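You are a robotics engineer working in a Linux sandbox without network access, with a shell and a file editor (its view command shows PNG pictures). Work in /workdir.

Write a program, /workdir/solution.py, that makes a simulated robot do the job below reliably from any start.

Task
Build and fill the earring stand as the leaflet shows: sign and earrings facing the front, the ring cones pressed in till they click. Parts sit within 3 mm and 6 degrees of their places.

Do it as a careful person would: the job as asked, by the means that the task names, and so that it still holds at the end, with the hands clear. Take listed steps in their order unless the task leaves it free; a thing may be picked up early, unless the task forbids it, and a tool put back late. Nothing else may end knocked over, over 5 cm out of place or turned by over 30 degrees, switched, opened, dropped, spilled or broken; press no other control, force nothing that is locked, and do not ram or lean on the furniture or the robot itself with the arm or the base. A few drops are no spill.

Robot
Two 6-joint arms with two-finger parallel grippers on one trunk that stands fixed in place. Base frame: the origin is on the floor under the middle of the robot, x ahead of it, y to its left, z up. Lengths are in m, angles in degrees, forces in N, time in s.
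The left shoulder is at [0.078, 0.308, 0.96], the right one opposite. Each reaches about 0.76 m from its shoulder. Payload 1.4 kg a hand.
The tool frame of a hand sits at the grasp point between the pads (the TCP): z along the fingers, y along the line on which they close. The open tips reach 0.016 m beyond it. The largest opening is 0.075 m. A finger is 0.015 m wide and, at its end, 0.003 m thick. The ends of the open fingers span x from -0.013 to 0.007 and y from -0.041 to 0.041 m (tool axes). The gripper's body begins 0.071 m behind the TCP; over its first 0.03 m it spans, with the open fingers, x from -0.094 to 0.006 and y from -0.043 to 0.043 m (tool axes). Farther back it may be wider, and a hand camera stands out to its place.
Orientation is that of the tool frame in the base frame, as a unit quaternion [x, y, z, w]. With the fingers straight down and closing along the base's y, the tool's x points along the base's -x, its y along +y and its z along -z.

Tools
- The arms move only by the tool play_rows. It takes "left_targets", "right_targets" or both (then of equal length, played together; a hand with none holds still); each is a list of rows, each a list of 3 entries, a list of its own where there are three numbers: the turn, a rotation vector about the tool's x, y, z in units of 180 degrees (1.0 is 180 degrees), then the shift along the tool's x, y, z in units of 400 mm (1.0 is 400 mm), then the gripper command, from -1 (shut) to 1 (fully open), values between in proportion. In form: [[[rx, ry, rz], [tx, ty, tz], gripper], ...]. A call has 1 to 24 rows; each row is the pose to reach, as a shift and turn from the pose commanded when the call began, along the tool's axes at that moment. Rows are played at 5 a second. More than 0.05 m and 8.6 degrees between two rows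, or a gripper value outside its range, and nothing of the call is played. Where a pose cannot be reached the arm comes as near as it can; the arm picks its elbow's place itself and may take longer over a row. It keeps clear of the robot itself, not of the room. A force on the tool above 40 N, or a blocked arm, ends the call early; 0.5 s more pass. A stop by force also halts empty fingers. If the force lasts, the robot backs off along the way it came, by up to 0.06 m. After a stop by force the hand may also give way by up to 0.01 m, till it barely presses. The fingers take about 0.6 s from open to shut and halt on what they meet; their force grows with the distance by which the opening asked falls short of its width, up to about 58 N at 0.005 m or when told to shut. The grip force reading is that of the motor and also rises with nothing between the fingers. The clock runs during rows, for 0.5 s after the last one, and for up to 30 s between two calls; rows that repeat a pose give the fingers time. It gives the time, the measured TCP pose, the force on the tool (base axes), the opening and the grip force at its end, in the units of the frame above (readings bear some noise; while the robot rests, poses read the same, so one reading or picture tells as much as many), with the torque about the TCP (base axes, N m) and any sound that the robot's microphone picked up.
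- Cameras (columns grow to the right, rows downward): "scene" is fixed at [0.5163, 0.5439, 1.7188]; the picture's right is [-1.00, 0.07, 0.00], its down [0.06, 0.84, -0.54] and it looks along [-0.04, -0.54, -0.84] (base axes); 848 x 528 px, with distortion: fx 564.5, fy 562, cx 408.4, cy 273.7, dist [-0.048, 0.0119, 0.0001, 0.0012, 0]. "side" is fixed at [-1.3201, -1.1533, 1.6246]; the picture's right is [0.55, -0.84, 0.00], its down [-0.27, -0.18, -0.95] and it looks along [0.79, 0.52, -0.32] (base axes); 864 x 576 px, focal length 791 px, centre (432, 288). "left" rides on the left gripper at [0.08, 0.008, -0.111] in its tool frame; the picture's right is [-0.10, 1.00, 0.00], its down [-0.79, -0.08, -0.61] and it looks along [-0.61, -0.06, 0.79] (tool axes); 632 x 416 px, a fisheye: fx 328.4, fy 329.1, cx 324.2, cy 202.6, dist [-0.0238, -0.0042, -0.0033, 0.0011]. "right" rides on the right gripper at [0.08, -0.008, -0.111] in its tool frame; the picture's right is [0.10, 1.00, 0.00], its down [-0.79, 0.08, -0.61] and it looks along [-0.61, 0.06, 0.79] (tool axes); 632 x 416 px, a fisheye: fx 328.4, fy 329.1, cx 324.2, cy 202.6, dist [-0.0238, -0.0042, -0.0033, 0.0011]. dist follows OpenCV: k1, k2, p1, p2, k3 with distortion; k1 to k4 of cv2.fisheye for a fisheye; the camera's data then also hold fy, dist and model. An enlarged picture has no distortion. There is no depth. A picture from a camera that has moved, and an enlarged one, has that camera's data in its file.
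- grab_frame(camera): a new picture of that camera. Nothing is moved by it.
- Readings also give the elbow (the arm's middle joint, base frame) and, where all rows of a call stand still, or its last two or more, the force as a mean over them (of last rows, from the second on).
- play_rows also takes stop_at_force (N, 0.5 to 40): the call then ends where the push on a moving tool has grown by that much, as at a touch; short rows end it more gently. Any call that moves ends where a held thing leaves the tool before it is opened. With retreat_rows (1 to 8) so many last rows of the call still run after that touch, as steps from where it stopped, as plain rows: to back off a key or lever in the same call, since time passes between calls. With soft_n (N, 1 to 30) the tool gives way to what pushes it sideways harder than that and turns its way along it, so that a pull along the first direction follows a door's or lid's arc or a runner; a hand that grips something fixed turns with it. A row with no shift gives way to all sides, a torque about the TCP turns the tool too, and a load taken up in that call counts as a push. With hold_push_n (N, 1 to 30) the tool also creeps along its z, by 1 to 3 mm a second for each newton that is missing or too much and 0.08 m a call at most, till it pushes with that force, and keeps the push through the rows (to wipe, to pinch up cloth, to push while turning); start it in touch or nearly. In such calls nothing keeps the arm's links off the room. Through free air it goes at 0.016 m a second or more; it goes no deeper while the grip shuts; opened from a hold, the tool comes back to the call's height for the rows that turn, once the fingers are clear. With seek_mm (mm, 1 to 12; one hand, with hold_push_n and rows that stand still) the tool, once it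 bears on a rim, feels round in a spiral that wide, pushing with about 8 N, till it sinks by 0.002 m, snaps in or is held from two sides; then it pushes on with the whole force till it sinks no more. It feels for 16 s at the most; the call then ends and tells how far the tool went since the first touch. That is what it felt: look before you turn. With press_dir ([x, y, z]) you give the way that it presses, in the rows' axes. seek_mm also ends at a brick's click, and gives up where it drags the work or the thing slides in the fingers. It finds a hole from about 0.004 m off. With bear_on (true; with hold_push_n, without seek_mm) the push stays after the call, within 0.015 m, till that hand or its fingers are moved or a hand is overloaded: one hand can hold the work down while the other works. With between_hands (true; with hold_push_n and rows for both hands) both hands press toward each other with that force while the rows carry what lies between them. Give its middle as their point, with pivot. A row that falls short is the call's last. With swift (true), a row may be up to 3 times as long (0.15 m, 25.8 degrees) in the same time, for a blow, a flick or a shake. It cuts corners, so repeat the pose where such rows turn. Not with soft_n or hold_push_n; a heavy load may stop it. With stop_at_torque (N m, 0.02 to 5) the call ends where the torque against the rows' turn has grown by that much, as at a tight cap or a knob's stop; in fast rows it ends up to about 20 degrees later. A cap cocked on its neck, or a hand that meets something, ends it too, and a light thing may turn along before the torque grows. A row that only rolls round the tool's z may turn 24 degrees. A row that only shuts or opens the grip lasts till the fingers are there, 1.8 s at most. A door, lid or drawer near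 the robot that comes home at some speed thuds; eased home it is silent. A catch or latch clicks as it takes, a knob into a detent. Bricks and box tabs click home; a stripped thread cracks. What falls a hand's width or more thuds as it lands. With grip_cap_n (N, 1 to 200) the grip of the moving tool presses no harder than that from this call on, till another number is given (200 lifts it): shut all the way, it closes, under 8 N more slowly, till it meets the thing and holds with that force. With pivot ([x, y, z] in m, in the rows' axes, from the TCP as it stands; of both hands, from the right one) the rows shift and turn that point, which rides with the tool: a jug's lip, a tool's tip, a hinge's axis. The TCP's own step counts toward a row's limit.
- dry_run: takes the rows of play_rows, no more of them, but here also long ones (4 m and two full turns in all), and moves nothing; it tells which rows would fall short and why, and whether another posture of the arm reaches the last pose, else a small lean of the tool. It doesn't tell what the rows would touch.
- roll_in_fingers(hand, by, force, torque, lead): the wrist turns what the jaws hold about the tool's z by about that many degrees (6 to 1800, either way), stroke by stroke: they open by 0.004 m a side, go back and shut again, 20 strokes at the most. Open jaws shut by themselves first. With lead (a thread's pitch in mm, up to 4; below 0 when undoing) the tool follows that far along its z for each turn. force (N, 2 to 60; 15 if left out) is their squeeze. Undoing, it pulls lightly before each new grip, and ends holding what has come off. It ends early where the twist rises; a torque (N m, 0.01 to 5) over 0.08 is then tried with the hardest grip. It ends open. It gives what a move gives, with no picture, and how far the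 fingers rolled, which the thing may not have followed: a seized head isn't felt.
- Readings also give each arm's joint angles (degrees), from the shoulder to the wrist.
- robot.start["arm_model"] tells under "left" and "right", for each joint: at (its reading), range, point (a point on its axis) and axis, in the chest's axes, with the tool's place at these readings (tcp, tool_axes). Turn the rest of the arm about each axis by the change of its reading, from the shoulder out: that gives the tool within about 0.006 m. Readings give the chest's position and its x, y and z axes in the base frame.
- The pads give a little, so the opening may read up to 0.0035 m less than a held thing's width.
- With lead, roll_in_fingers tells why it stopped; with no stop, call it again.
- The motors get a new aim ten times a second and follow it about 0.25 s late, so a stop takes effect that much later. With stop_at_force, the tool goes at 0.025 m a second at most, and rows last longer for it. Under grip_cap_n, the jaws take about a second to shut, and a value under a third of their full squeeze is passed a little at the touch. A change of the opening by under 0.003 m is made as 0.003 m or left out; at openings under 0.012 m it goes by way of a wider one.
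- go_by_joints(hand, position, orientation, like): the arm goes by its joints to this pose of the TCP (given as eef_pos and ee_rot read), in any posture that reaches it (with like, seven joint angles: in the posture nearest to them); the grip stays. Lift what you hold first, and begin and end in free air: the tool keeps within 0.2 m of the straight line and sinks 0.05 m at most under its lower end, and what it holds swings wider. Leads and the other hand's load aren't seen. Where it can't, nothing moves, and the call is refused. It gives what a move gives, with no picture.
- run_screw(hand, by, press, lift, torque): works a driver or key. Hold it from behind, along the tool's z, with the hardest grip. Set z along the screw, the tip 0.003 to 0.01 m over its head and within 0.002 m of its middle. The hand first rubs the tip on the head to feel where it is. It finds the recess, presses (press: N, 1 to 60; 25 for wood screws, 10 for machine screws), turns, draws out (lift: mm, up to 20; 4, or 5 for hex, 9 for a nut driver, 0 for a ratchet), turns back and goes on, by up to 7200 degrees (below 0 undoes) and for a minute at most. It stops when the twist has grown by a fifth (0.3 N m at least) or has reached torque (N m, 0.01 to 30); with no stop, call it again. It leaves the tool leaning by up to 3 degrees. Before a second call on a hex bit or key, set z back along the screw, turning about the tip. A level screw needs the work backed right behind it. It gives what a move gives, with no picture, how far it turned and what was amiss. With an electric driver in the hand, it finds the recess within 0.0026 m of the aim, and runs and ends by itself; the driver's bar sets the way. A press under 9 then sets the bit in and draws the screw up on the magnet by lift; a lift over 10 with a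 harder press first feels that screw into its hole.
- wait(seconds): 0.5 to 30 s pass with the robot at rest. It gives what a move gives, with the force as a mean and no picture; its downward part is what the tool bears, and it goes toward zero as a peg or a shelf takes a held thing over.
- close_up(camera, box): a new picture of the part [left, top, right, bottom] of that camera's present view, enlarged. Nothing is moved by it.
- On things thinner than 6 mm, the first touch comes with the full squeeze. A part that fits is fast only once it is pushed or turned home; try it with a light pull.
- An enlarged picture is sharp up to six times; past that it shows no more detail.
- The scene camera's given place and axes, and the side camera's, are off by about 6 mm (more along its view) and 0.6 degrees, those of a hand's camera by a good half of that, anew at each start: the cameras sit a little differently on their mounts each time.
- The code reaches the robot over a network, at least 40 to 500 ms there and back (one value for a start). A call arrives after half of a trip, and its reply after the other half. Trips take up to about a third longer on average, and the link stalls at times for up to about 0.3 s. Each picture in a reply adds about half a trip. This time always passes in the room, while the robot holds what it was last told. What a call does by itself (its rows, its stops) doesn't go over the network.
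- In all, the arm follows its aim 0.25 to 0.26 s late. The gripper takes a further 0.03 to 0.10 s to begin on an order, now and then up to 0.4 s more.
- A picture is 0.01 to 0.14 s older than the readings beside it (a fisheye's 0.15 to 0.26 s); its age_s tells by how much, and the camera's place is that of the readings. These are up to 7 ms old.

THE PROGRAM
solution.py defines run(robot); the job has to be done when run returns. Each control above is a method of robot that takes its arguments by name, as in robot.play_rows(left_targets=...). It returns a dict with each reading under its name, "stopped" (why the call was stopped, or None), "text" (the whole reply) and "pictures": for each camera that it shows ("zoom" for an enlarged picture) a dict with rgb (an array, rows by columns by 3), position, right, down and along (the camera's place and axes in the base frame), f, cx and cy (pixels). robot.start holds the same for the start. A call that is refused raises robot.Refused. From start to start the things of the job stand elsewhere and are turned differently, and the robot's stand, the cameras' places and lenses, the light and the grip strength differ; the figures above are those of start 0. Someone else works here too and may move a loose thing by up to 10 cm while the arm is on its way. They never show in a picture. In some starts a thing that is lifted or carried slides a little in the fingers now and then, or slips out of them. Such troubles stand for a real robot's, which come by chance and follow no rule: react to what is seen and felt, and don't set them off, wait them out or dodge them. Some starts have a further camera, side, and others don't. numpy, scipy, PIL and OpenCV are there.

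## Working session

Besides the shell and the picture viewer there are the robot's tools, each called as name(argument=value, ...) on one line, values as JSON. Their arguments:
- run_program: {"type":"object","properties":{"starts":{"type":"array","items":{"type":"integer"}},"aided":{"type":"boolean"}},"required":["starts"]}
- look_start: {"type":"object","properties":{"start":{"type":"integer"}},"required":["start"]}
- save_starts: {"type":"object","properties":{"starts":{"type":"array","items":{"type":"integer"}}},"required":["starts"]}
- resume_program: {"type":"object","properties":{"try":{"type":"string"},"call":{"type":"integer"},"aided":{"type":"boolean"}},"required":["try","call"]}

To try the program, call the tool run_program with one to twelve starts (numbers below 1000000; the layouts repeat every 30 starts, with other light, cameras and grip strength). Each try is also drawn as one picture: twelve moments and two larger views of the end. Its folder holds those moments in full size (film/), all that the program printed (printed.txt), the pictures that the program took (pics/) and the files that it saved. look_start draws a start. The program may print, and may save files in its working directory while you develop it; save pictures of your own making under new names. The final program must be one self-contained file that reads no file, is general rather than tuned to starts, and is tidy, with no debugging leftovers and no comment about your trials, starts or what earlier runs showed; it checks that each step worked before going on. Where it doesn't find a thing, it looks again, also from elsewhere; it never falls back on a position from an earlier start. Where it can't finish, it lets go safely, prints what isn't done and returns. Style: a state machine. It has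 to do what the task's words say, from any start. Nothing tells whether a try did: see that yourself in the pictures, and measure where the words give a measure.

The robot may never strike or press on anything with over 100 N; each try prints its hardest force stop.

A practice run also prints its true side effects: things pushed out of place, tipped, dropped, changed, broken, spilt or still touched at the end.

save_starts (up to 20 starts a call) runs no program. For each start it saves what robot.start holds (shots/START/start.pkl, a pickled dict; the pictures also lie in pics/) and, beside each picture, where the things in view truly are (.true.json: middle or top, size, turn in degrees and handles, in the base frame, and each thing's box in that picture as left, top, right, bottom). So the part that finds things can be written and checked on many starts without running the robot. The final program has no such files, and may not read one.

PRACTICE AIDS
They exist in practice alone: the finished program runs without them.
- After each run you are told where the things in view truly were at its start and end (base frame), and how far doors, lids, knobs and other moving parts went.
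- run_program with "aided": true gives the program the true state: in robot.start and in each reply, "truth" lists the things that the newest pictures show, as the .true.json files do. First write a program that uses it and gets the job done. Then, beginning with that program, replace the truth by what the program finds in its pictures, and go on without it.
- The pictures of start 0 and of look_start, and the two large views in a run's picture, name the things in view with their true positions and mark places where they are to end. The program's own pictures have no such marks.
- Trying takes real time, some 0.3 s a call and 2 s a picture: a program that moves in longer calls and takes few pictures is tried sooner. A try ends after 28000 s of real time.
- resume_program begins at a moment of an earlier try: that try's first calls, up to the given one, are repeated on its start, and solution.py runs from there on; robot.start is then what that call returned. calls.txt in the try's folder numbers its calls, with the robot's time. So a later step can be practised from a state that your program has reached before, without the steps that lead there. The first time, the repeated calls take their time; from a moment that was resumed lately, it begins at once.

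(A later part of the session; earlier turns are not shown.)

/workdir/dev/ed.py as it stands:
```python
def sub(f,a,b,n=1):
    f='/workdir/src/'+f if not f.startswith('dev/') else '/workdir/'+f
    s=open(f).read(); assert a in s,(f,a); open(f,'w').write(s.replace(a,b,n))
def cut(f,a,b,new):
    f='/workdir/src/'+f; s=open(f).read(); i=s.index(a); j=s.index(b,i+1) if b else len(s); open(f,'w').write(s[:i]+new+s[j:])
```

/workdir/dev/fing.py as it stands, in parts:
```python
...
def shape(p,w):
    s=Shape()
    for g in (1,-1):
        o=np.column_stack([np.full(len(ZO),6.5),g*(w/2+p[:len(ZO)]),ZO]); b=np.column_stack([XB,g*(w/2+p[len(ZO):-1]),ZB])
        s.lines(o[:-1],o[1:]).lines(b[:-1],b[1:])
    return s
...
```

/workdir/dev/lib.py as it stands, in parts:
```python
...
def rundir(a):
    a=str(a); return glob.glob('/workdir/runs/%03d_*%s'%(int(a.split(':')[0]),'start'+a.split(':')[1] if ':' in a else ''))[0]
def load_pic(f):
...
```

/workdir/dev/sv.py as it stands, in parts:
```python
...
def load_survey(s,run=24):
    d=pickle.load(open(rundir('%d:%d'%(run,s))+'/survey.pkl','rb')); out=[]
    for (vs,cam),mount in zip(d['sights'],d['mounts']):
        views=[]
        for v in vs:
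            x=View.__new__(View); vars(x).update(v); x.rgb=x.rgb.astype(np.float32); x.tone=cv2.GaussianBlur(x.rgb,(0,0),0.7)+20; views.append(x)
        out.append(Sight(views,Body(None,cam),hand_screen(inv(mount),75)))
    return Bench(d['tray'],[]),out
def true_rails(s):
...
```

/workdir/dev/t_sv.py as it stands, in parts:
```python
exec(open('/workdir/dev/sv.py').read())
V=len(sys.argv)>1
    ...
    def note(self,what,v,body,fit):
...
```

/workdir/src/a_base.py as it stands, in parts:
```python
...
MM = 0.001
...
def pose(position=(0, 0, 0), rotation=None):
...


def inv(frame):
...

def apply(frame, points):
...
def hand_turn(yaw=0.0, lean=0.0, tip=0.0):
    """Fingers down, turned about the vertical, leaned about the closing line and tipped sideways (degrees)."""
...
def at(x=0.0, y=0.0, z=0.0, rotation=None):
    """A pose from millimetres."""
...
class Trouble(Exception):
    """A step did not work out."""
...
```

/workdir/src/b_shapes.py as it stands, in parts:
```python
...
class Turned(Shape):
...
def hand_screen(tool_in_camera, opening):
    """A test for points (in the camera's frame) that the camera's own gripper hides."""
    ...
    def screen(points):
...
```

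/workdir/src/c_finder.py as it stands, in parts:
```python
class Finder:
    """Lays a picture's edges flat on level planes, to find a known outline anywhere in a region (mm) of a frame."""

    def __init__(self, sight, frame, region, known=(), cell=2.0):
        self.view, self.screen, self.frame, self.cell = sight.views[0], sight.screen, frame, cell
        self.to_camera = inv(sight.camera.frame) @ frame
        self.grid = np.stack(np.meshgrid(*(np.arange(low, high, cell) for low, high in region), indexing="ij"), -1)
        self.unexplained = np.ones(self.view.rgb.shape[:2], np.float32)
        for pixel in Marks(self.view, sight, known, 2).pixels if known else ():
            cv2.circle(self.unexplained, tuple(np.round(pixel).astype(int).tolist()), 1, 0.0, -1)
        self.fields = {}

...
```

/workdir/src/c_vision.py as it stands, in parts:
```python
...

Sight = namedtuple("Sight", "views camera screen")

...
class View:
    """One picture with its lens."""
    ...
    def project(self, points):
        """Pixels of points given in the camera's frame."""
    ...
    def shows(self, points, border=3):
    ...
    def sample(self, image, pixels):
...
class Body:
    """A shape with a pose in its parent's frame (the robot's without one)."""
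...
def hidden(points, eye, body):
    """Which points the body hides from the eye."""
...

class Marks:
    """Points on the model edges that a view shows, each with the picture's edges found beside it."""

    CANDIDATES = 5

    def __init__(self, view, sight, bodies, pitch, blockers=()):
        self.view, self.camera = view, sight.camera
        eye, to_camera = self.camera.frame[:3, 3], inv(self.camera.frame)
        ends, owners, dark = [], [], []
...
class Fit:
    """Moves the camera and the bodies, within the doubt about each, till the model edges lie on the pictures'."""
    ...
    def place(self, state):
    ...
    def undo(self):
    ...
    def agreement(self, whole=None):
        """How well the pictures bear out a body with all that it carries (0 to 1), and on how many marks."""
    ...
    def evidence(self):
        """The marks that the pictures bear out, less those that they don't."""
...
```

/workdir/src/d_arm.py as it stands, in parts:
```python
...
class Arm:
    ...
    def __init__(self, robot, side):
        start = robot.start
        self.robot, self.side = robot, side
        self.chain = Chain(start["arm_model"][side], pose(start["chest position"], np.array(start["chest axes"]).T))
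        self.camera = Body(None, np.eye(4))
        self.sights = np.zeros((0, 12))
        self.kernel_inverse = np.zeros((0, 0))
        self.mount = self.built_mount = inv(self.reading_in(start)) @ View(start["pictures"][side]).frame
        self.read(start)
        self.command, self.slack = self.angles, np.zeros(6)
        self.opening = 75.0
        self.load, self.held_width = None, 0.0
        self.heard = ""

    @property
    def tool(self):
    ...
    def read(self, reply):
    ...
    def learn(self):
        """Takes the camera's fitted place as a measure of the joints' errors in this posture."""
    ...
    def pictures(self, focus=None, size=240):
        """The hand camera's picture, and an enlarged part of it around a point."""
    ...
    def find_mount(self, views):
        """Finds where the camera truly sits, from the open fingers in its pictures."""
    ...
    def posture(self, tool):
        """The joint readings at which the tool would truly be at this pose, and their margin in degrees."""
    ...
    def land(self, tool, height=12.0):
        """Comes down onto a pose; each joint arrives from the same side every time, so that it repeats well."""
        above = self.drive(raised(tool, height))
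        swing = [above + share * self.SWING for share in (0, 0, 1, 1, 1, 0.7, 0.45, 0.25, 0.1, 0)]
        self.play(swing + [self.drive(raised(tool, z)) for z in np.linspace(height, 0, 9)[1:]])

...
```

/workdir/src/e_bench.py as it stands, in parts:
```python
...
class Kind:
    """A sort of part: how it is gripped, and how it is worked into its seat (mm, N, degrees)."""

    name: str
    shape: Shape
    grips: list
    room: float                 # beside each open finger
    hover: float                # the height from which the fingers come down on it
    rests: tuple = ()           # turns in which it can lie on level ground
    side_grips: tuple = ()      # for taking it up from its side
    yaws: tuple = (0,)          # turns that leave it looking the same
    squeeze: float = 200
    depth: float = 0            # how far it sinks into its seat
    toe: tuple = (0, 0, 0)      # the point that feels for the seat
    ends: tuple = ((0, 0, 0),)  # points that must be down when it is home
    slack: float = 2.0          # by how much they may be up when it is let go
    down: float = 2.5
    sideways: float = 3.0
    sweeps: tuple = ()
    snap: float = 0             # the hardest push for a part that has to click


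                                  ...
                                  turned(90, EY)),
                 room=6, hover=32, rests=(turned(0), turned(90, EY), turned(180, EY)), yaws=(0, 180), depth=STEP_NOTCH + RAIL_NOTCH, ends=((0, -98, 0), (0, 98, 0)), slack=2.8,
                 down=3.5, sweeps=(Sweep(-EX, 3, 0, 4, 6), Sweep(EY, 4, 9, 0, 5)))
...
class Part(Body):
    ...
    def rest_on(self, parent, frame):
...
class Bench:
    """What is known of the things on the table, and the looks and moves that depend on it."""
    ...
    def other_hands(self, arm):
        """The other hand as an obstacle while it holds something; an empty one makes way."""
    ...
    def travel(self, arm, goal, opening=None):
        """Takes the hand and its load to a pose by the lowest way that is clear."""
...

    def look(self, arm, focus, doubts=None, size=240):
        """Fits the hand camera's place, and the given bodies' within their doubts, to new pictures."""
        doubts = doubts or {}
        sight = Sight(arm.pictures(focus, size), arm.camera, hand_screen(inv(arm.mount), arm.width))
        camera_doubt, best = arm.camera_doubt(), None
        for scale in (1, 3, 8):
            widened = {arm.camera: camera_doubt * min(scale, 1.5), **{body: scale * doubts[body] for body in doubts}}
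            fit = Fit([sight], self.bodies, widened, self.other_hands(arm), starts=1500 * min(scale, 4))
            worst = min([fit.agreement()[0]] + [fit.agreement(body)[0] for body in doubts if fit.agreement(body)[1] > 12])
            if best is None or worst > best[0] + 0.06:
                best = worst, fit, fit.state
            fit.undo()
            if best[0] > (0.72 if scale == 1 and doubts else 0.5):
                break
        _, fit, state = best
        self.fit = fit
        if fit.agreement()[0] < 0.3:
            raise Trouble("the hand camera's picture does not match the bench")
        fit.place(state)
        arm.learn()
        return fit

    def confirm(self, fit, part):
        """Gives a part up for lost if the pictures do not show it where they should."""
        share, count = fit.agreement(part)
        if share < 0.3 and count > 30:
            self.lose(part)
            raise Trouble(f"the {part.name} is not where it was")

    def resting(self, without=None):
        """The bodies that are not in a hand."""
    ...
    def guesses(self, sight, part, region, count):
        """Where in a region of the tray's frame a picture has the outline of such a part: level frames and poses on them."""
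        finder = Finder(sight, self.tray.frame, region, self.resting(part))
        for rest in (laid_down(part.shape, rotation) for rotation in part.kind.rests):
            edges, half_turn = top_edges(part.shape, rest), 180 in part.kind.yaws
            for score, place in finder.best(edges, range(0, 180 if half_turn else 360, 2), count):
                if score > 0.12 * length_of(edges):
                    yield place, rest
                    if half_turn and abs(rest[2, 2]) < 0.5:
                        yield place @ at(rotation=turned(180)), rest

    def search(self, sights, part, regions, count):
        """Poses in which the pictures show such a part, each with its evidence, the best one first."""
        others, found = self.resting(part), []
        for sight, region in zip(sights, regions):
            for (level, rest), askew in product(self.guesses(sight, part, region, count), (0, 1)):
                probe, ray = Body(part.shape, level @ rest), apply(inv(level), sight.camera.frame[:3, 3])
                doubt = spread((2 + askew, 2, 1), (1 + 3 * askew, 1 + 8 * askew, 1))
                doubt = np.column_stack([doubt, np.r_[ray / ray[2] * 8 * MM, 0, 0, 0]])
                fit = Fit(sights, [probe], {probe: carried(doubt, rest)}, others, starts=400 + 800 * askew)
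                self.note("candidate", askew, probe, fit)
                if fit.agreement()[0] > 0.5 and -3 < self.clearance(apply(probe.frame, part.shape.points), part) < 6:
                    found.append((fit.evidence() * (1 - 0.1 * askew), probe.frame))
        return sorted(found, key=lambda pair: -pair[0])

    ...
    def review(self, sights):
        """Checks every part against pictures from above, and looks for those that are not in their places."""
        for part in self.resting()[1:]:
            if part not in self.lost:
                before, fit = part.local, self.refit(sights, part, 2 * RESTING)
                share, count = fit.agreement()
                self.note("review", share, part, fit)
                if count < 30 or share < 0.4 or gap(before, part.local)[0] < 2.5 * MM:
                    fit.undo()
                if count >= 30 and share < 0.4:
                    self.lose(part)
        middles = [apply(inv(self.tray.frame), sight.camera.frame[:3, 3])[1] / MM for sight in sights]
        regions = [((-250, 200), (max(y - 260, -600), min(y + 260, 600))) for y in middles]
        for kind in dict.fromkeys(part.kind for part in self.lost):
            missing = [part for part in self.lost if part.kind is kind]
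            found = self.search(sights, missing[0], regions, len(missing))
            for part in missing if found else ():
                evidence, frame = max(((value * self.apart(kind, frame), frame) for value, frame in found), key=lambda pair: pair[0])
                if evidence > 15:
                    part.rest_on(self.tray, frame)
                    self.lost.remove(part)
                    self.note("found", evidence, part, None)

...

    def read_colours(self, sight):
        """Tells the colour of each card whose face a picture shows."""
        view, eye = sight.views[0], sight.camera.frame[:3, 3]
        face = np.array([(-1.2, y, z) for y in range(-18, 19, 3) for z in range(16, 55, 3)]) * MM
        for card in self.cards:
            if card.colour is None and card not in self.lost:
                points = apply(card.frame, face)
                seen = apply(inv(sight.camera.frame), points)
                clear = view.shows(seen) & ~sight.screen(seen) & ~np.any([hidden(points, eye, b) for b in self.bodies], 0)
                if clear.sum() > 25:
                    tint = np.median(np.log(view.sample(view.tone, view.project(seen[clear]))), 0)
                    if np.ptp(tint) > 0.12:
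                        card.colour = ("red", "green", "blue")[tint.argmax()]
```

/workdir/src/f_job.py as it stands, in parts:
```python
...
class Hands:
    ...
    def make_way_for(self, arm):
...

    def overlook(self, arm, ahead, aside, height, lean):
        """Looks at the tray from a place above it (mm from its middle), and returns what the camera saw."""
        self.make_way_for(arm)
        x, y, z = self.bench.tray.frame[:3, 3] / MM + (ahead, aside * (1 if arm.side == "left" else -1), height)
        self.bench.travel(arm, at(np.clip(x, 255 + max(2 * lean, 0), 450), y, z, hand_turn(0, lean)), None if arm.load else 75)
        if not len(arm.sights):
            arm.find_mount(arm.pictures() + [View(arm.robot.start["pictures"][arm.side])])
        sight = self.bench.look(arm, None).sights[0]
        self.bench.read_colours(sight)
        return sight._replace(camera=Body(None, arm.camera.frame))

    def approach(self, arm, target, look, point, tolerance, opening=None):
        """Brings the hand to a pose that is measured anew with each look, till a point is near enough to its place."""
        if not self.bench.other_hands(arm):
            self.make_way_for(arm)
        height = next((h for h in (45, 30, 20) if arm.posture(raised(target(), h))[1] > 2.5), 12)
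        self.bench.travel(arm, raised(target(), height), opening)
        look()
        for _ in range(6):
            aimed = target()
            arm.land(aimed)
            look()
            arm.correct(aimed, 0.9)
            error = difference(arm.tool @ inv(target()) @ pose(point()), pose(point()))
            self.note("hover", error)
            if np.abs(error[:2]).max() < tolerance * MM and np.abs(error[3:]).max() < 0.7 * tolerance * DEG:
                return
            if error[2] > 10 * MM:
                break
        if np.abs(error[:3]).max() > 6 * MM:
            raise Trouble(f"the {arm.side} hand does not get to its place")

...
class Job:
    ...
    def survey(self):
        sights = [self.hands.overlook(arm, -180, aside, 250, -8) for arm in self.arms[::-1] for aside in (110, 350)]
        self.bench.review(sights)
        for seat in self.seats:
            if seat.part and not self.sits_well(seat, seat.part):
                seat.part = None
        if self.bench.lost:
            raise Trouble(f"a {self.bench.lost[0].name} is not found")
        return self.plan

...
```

View /tmp/a.png

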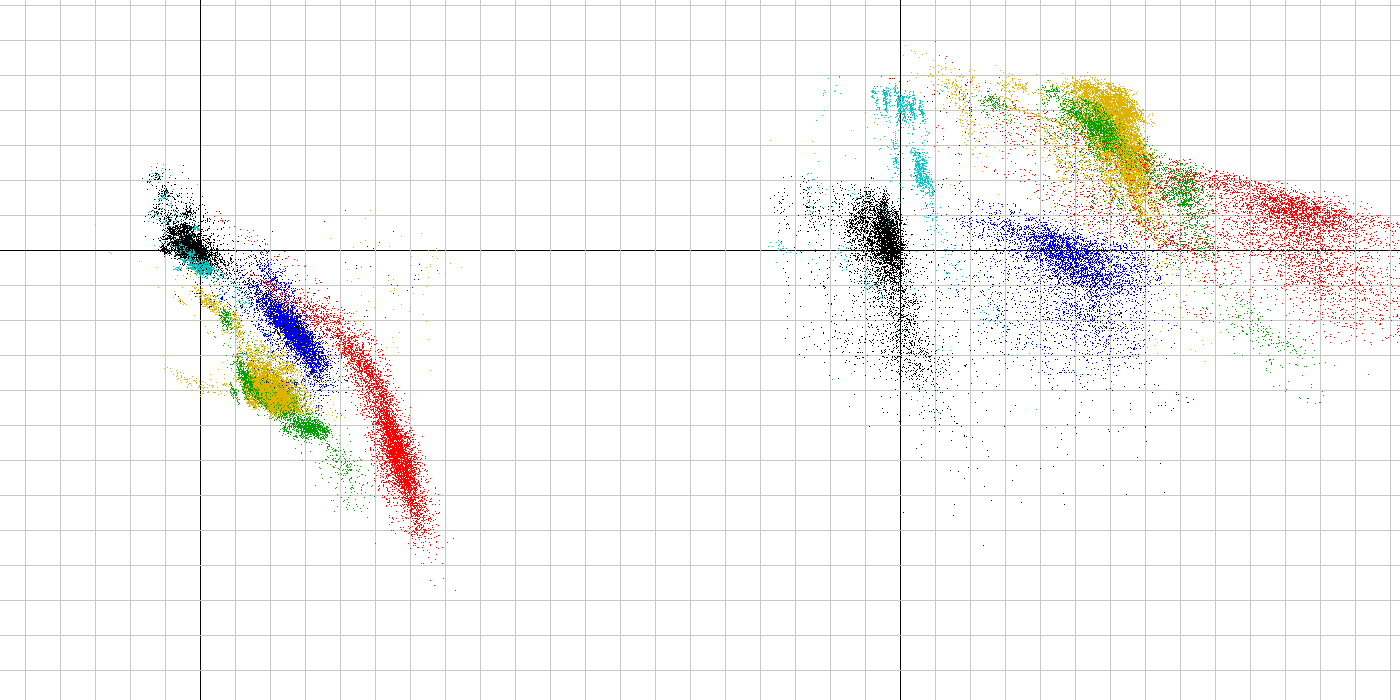

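```bash
cd /workdir; python3 - <<'EOF'
exec(open('/workdir/dev/ed.py').read())
sub('c_vision.py','Sight = namedtuple("Sight", "views camera screen")','Sight = namedtuple("Sight", "views camera screen grey", defaults=[None])')
sub('c_vision.py','''class Marks:''','''def colours_at(sight, points, blockers):
    """The logarithms of the colours that the wide picture shows at those of the points that it can see."""
    view, eye = sight.views[0], sight.camera.frame
    seen = apply(inv(eye), points)
    clear = view.shows(seen) & ~sight.screen(seen) & ~np.any([hidden(points, eye[:3, 3], body) for body in blockers], 0)
    return np.log(view.sample(view.tone, view.project(seen[clear]))) if clear.any() else np.zeros((0, 3))


def likeness(colours, tint):
    """From 0 to 1: how near colours come to a tint of red to green, blue to green and brightness, shade allowed for."""
    red, blue, light = colours[..., 0] - colours[..., 1], colours[..., 2] - colours[..., 1], colours.mean(-1) - tint[2]
    off = ((red - tint[0]) ** 2 + (blue - tint[1]) ** 2) / 0.13 ** 2 + (light / np.where(light > 0, 0.3, 0.7)) ** 2
    return 1 / (1 + (off / 2.5) ** 3)


class Marks:''')
sub('c_finder.py','''    def __init__(self, sight, frame, region, known=(), cell=2.0):''','''    def __init__(self, sight, frame, region, known=(), tint=None, cell=2.0):''')
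sub('c_finder.py','''        for pixel in Marks''','''        if tint is not None:
            patches = cv2.erode(likeness(np.log(self.view.tone) - sight.grey, tint).astype(np.float32), np.ones((3, 3)))
            self.unexplained = cv2.dilate(patches, np.ones((9, 9)))
        for pixel in Marks''')
sub('d_arm.py','''        self.heard = ""
''','''        self.heard = ""
        self.grey = None
''')
sub('d_arm.py','np.linspace(height, 0, 9)[1:]])','np.r_[np.linspace(height, 0, 9)[1:], 0]])')
sub('e_bench.py','''    rests: tuple = ()  ''','''    tint: tuple = None          # its colour against the tray's grey felt
    rests: tuple = ()  ''')
sub('e_bench.py','room=6, hover=32, rests=','room=6, hover=32, tint=(0.23, -0.19, -0.08), rests=')
cut('e_bench.py','    def look(self, arm, focus','    def confirm','''    def fit_sight(self, arm, sight, doubts):
        """The best fit of a sight, with the doubts widened as far as need be, and its weakest agreement."""
        camera_doubt, best = arm.camera_doubt(), None
        for scale in (1, 3, 8):
            widened = {arm.camera: camera_doubt * min(scale, 1.5), **{body: scale * doubts[body] for body in doubts}}
            fit = Fit([sight], self.bodies, widened, self.other_hands(arm), starts=1500 * min(scale, 4))
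            weakest = min(share for share, count in map(fit.agreement, [None, *doubts]) if count > 12 or not fit.count.any())
            if best is None or weakest > best[0] + 0.06:
                best = weakest, fit, fit.state
            fit.undo()
            if best[0] > (0.72 if scale == 1 and doubts else 0.5):
                break
        return best

    def look(self, arm, focus, doubts=None):
        """Fits the hand camera's place, and the given bodies' within their doubts, to new pictures."""
        for enough in (0.6, 0.0):
            sight = Sight(arm.pictures(focus), arm.camera, hand_screen(inv(arm.mount), arm.width), arm.grey)
            weakest, fit, state = self.fit_sight(arm, sight, doubts or {})
            if weakest >= enough:
                break
        self.fit = fit
        if fit.agreement()[0] < 0.3:
            raise Trouble("the hand camera's picture does not match the bench")
        fit.place(state)
        arm.learn()
        return fit

    def looks_like(self, sights, part, frame):
        """From 0 to 1: how well the pictures have a part's colour where it would be in a pose."""
        if part.kind.tint is None:
            return 1.0
        points, blockers = apply(frame, part.shape.points), self.resting(part) + [Body(part.shape, frame)]
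        colours = np.concatenate([colours_at(sight, points, blockers) - sight.grey for sight in sights])
        return likeness(colours, part.kind.tint).mean() if len(colours) else 1.0

''')
sub('e_bench.py','''            weakest = min(share for share, count in map(fit.agreement, [None, *doubts]) if count > 12 or not fit.count.any())
''','''            weakest = min((share for share, count in map(fit.agreement, [None, *doubts]) if count > 12), default=0.0)
''')
sub('e_bench.py','finder = Finder(sight, self.tray.frame, region, self.resting(part))','finder = Finder(sight, self.tray.frame, region, self.resting(part), part.kind.tint)')
sub('e_bench.py','''                self.note("candidate", askew, probe, fit)
''','''                colour = self.looks_like(sights, part, probe.frame)
                self.note("candidate", colour, probe, fit)
''')
sub('e_bench.py','found.append((fit.evidence() * (1 - 0.1 * askew), probe.frame))','found.append((fit.evidence() * (1 - 0.1 * askew) * min(1.0, (colour / 0.6) ** 3), probe.frame))')
cut('e_bench.py','    def read_colours',None,'''    def grey_in(self, sight):
        """The colour that the tray's felt has in a picture."""
        felt = np.array([(x, y, 0) for x in range(-195, -95, 10) for y in range(-390, 391, 10)]) * MM
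        return np.median(colours_at(sight, apply(self.tray.frame, felt), self.bodies), 0)

    def read_colours(self, sight):
        """Tells the colour of each card whose face a picture shows."""
        face = np.array([(-1.2, y, z) for y in range(-18, 19, 3) for z in range(16, 55, 3)]) * MM
        for card in self.cards:
            if card.colour is None and card not in self.lost:
                colours = colours_at(sight, apply(card.frame, face), self.bodies) - sight.grey
                if len(colours) > 25 and np.ptp(np.median(colours, 0)) > 0.12:
                    card.colour = ("red", "green", "blue")[np.median(colours, 0).argmax()]
''')
cut('f_job.py','    def overlook(self','    def approach','''    def overlook(self, arm, ahead, aside, height, lean):
        """Looks at the tray from a place above it (mm from its middle), and returns what the camera saw."""
        self.make_way_for(arm)
        x, y, z = self.bench.tray.frame[:3, 3] / MM + (ahead, aside * (1 if arm.side == "left" else -1), height)
        tools = [at(np.clip(x, 255 + max(2 * lean, 0), 450), y, z, hand_turn(0, lean + more)) for more in range(0, 25, 3)]
        tool = next((tool for tool in tools if arm.posture(tool)[1] > 2), tools[-1])
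        self.bench.travel(arm, tool, None if arm.load else 75)
        if not len(arm.sights):
            arm.find_mount(arm.pictures() + [View(arm.robot.start["pictures"][arm.side])])
        sight = self.bench.look(arm, None).sights[0]
        arm.grey = self.bench.grey_in(sight)
        sight = sight._replace(camera=Body(None, arm.camera.frame), grey=arm.grey)
        self.bench.read_colours(sight)
        return sight

''')
sub('f_job.py','self.hands.overlook(arm, -180, aside, 250, -8) for arm','self.hands.overlook(arm, -210, aside, 230, -9) for arm')
sub('e_bench.py','self.search(sights, missing[0], regions, len(missing))','self.search(sights, missing[0], regions, len(missing) + 1)')
EOF
python3 - <<'EOF'
import re
s=open('/workdir/dev/sv.py').read()
s=s.replace("    return Bench(d['tray'],[]),out","    b=Bench(d['tray'],[]); return b,[x._replace(grey=b.grey_in(x)) for x in out]")
s+='''
def load_look(run,n):
    """A recorded look: bench and sight."""
    d=rundir(run); L=pickle.load(open(d+'/look%03d.pkl'%n,'rb')); log=pickle.load(open(d+'/log.pkl','rb'))
    k=sum(len(r['pictures']) for _,_,r in log[1:L['call']+1]); files=sorted(f for f in glob.glob(d+'/pics/*.png') if not os.path.basename(f).startswith('000'))
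    views=[View(load_pic(f)) for f in files[k-len(L['views']):k]]
    b=Bench(L['tray'],[]); pool=[b.base,b.sign]+b.cheeks+b.cones+b.cards+b.rails
    for name,frame,colour,held in L['parts']:
        p=next(p for p in pool if p.name==name); pool.remove(p); p.rest_on(b.tray,frame); p.colour=colour
    b.lost=pool
    s=Sight(views,Body(None,L['camera']),hand_screen(inv(L['mount']),L['width']))
    return b,s
'''
open('/workdir/dev/sv.py','w').write(s)
EOF
python3 dev/t_sv.py 48 | sort -k12 | tail -30; python3 dev/t_sv.py | awk 'NR%4==3 || NR%4==0'
```

```text
48 candidate 1 [-157.  265.   10.] err [ 0.  0. -1.] yaw 0 tilt 1/0 [-0. -0.  1.] 0.83/249 ev 106
48 candidate 1 [-157.  265.   10.] err [ 0.  0. -1.] yaw 0 tilt 1/0 [-0. -0.  1.] 0.83/249 ev 106
48 candidate 1 [-172.  -61.   -2.] err [  3.  -2. -13.] yaw 0 tilt 101/0 [-1.   0.1 -0.2] 0.58/170 ev 30
48 candidate 1 [-153.  265.   -8.] err [  4.   0. -19.] yaw 0 tilt 104/0 [-1.  -0.  -0.2] 0.72/147 ev 47
48 candidate 1 [-153.  330.   -1.] err [  4.  65. -12.] yaw 0 tilt 105/0 [-1.   0.  -0.3] 0.51/147 ev 16
48 candidate 1 [-241.  149.   12.] err [ -84. -116.    1.] yaw 0 tilt 176/0 [ 0.   0.1 -1. ] 0.54/233 ev 32
48 candidate 1 [   0. -432.   -7.] err [-5.  2. -3.] yaw 0 tilt 177/90 [ 0. -0. -1.] 0.48/153 ev 12
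48 candidate 1 [-241.  146.   14.] err [ -84. -119.    3.] yaw 0 tilt 178/0 [-0.  0. -1.] 0.53/231 ev 30
48 candidate 1 [-157.  265.   10.] err [ 0.  0. -1.] yaw 0 tilt 179/0 [ 0.  0. -1.] 0.72/207 ev 66
48 candidate 1 [-157.  265.   10.] err [ 0.  0. -1.] yaw 0 tilt 179/0 [ 0.  0. -1.] 0.72/207 ev 66
48 candidate 1 [-157.  265.   10.] err [ 0.  0. -1.] yaw 0 tilt 180/0 [ 0.  0. -1.] 0.72/207 ev 66
48 candidate 1 [-157.  265.   10.] err [ 0.  0. -1.] yaw 0 tilt 180/0 [ 0.  0. -1.] 0.72/207 ev 66
48 candidate 1 [-157.  265.   10.] err [ 0.  0. -1.] yaw 0 tilt 180/0 [ 0.  0. -1.] 0.72/207 ev 66
48 candidate 1 [-154.  330.   -0.] err [  3.  65. -11.] yaw 0 tilt 74/0 [1.  0.  0.3] 0.55/133 ev 20
48 candidate 1 [-154.  329.   -0.] err [  3.  64. -11.] yaw 0 tilt 76/0 [ 1.  -0.   0.2] 0.57/138 ev 23
48 candidate 1 [-174.  -60.   -2.] err [  1.  -1. -13.] yaw 0 tilt 90/0 [ 1.  -0.1  0. ] 0.64/154 ev 37
48 candidate 1 [-174.  -61.   -2.] err [  1.  -2. -13.] yaw 0 tilt 90/0 [ 1.  -0.1  0. ] 0.64/156 ev 37
48 candidate 1 [-174.  -61.   -1.] err [  1.  -2. -12.] yaw 0 tilt 90/0 [-1.   0.1 -0. ] 0.60/152 ev 30
48 candidate 1 [-154.  265.   -5.] err [  3.   0. -16.] yaw 0 tilt 92/0 [-1. -0. -0.] 0.71/125 ev 39
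48 candidate 0 [  -5. -403.   -0.] err [-10.  31.   4.] yaw 0 tilt 93/90 [ 0.1  1.  -0.1] 0.47/141 ev 10
48 candidate 1 [   4. -437.   -8.] err [-1. -3. -4.] yaw 1 tilt 169/90 [-0.  -0.2 -1. ] 0.52/134 ev 16
48 candidate 1 [-173.  -60.    1.] err [  2.  -1. -10.] yaw 1 tilt 75/0 [ 1.  -0.1  0.3] 0.60/180 ev 36
48 candidate 1 [-173.  -60.    0.] err [  2.  -1. -11.] yaw 1 tilt 76/0 [ 1.  -0.1  0.2] 0.61/181 ev 39
48 candidate 1 [-154.  266.   -3.] err [  3.   1. -14.] yaw 1 tilt 88/0 [1. 0. 0.] 0.75/126 ev 44
48 candidate 1 [-155.  266.   -2.] err [  2.   1. -13.] yaw 1 tilt 88/0 [1. 0. 0.] 0.75/126 ev 44
48 candidate 1 [-155.  266.   -3.] err [  2.   1. -14.] yaw 1 tilt 92/0 [-1. -0. -0.] 0.71/127 ev 39
48 candidate 1 [   5. -432.   -4.] err [0. 2. 0.] yaw 2 tilt 92/90 [-0.1 -1.  -0. ] 0.58/158 ev 29
48 candidate 0 [-238. -217.   16.] err [ -63. -158.    5.] yaw 5 tilt 88/0 [1. 0. 0.] 0.45/182 ev 10
48 candidate 0 [-238. -210.    9.] err [ -63. -151.   -2.] yaw 5 tilt 91/0 [-1. -0. -0.] 0.47/208 ev 15
48 candidate 0 [-238. -215.    9.] err [ -63. -156.   -2.] yaw 5 tilt 91/0 [-1. -0. -0.] 0.47/212 ev 15
40 found 65 [-233.  252.   -6.] err [-0.  0. -2.] yaw -0 tilt 91/90 [-1.  0. -0.] 
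   lost [] 16.9s
48 found 37 [   5. -435.   -6.] err [ 0. -1. -2.] yaw -0 tilt 90/90 [ 0.2  1.  -0. ] 
   lost [] 17.5s
51 found 67 [-122. -426.   -5.] err [-0. -0. -1.] yaw -0 tilt 91/90 [ 0.1 -1.  -0. ] 
   lost [] 18.4s
59 found 58 [ -94. -426.   -6.] err [-0. -1. -2.] yaw -1 tilt 91/90 [ 0.1 -1.  -0. ] 
   lost [] 18.9s
45 found 54 [-101. -414.    9.] err [-0.  0. -1.] yaw -0 tilt 6/5 [-0.  -0.1  1. ] 
   lost [] 18.6s
50 found 45 [ -97. -402.   10.] err [-0. -0. -1.] yaw 0 tilt 6/6 [-0.  -0.1  1. ] 
   lost [] 17.6s
53 found 69 [ -88. -413.    7.] err [-1.  1.  0.] yaw -0 tilt 18/18 [ 0.  -0.3  1. ] 
   lost [] 17.9s
55 found 46 [ -50. -415.    7.] err [ 0. -0. -0.] yaw 0 tilt 16/15 [-0.  -0.3  1. ] 
   lost [] 18.3s
37 found 34 [ 14. 394.  10.] err [-1. -0. -1.] yaw 0 tilt 1/0 [ 0. -0.  1.] 
   lost [] 17.9s
34 found 62 [-202.  294.   10.] err [ 0.  1. -1.] yaw 0 tilt 0/0 [ 0. -0.  1.] 
   lost [] 18.3s
39 found 56 [ -27. -433.   -2.] err [-0. -1. -1.] yaw 0 tilt 0/0 [ 0. -0.  1.] 
   lost [] 16.4s
31 found 96 [-199.    7.   10.] err [ 0.  0. -1.] yaw -0 tilt 3/0 [-0.1  0.   1. ] 
   lost [] 16.2s
```

```bash
cd /workdir; wc -l src/*.py; cat dev/core; cat dev/mk.sh; cat src/a_base.py
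```

```text
   143 src/a_base.py
   249 src/b_shapes.py
   146 src/b_shapes_dev.py
    86 src/c_finder.py
   277 src/c_vision.py
   185 src/d_arm.py
    20 src/d_screen.py
    64 src/dev.py
    19 src/devview.py
   406 src/e_bench.py
    30 src/exp_arm.py
   442 src/f_job.py
  2067 total
src/a_base.py src/b_shapes.py src/c_vision.py src/c_finder.py src/d_arm.py src/e_bench.py src/f_job.py
#!/bin/bash
# usage: mk.sh part... ; concatenates into solution.py
cd /workdir; cat "$@" > solution.py; python3 -m py_compile solution.py && python3 -m pyflakes solution.py 2>/dev/null; echo built $(wc -l < solution.py)
import math
from collections import namedtuple
from dataclasses import dataclass
from functools import cached_property, lru_cache
from itertools import product

import cv2
import numpy as np
from scipy.spatial import ConvexHull
from scipy.spatial.transform import Rotation

MM = 0.001
DEG = math.pi / 180
EX, EY, EZ = np.eye(3)


def rot(vector):
    return cv2.Rodrigues(np.asarray(vector, float))[0]


def rotvec(matrix):
    sine = np.array([matrix[2, 1] - matrix[1, 2], matrix[0, 2] - matrix[2, 0], matrix[1, 0] - matrix[0, 1]]) / 2
    angle = math.atan2(np.linalg.norm(sine), (np.trace(matrix[:3, :3]) - 1) / 2)
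    return sine / np.sinc(angle / math.pi) if angle < 3 else Rotation.from_matrix(matrix[:3, :3]).as_rotvec()


def pose(position=(0, 0, 0), rotation=None):
    result = np.eye(4)
    result[:3, 3] = position
    if rotation is not None:
        result[:3, :3] = rotation
    return result


def inv(frame):
    return pose(-frame[:3, :3].T @ frame[:3, 3], frame[:3, :3].T)


def apply(frame, points):
    return np.asarray(points, float) @ frame[:3, :3].T + frame[:3, 3]


def shifted(frame, shift):
    return pose(frame[:3, 3] + shift, frame[:3, :3])


def blend(a, b, share):
    turn = rotvec(b[:3, :3] @ a[:3, :3].T)
    return pose(a[:3, 3] + share * (b[:3, 3] - a[:3, 3]), rot(share * turn) @ a[:3, :3])


def difference(a, b):
    """The shift and the turn that take pose b to pose a."""
    return np.r_[a[:3, 3] - b[:3, 3], rotvec(a[:3, :3] @ b[:3, :3].T)]


def gap(a, b):
    """Distance and angle between two poses."""
    return np.linalg.norm(difference(a, b).reshape(2, 3), axis=1)


def hand_turn(yaw=0.0, lean=0.0, tip=0.0):
    """Fingers down, turned about the vertical, leaned about the closing line and tipped sideways (degrees)."""
    return rot(EZ * yaw * DEG) @ rot(EX * tip * DEG) @ rot(-EY * lean * DEG) @ np.diag([-1.0, 1.0, -1.0])


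def raised(frame, height):
    return shifted(frame, height * MM * EZ)


def at(x=0.0, y=0.0, z=0.0, rotation=None):
    """A pose from millimetres."""
    return pose(np.array([x, y, z]) * MM, rotation)


def turned(degrees, axis=EZ):
    return rot(axis * degrees * DEG)


class Trouble(Exception):
    """A step did not work out."""


class Moved(Trouble):
    """A part has been found in another pose than the plan counted on."""


class Chain:
    """Kinematics of one arm, from the robot's own arm model."""

    JOINTS = [0, 1, 3, 4, 5, 6]
    BENT_ELBOW = 28 * DEG

    def __init__(self, model, chest):
        self.zero = np.array(model["at"])[self.JOINTS] * DEG
        self.limits = np.array(model["range"])[self.JOINTS].T * DEG
        self.limits[0, 2] = self.BENT_ELBOW
        self.points = apply(chest, np.array(model["point"])[self.JOINTS])
        axes = np.array(model["axis"])[self.JOINTS] @ chest[:3, :3].T
        self.axes = axes / np.linalg.norm(axes, axis=1, keepdims=True)
        tool = Rotation.from_matrix(np.array(model["tool_axes"]).T).as_matrix()
        self.tool = chest @ pose(model["tcp"], tool)

    def jacobian(self, angles):
        """The tool's pose, and how each joint shifts and turns it."""
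        rotation, origin = np.eye(3), np.zeros(3)
        points, axes = np.empty((6, 3)), np.empty((6, 3))
        for i in range(6):
            points[i], axes[i] = rotation @ self.points[i] + origin, rotation @ self.axes[i]
            rotation = rotation @ rot(self.axes[i] * (angles[i] - self.zero[i]))
            origin = points[i] - rotation @ self.points[i]
        tool = pose(origin, rotation) @ self.tool
        return tool, np.vstack([np.cross(axes, tool[:3, 3] - points).T, axes.T])

    def forward(self, angles):
        return self.jacobian(angles)[0]

    def solve(self, target, seed):
        """Joint angles that bring the tool to a pose or near it; of the joints' ranges only the elbow's is kept."""
        angles = np.array(seed, float)
        for _ in range(25):
            tool, jacobian = self.jacobian(angles)
            error = difference(target, tool)
            if np.abs(error).max() < 1e-5:
                break
            step = np.linalg.solve(jacobian.T @ jacobian + 2e-5 * np.eye(6), jacobian.T @ error)
            if angles[2] <= self.BENT_ELBOW and step[2] < 0:
                jacobian[:, 2] = 0
                step = np.linalg.solve(jacobian.T @ jacobian + 2e-5 * np.eye(6), jacobian.T @ error)
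            angles += step * min(1.0, 0.4 / (np.abs(step).max() + 1e-9))
            angles[2] = max(angles[2], self.BENT_ELBOW)
        return (angles + math.pi) % (2 * math.pi) - math.pi

    def posture(self, target):
        """The joint angles for a pose, with the elbow up."""
        bearing = math.atan2(*(target[:3, 3] - self.points[0])[1::-1])
        seed = np.array([bearing, 15 * DEG, 110 * DEG, 35 * DEG, 90 * DEG, 0])
        seed[5] = rotvec(inv(self.forward(seed)) @ target)[2]
        return self.solve(target, seed)

    def margin(self, angles):
        """How far the nearest joint is from its end; an elbow that is nearly straight counts as nearer."""
        return np.minimum((angles - self.limits[0]) / [1, 1, 4.5, 1, 1, 1], self.limits[1] - angles).min()
```

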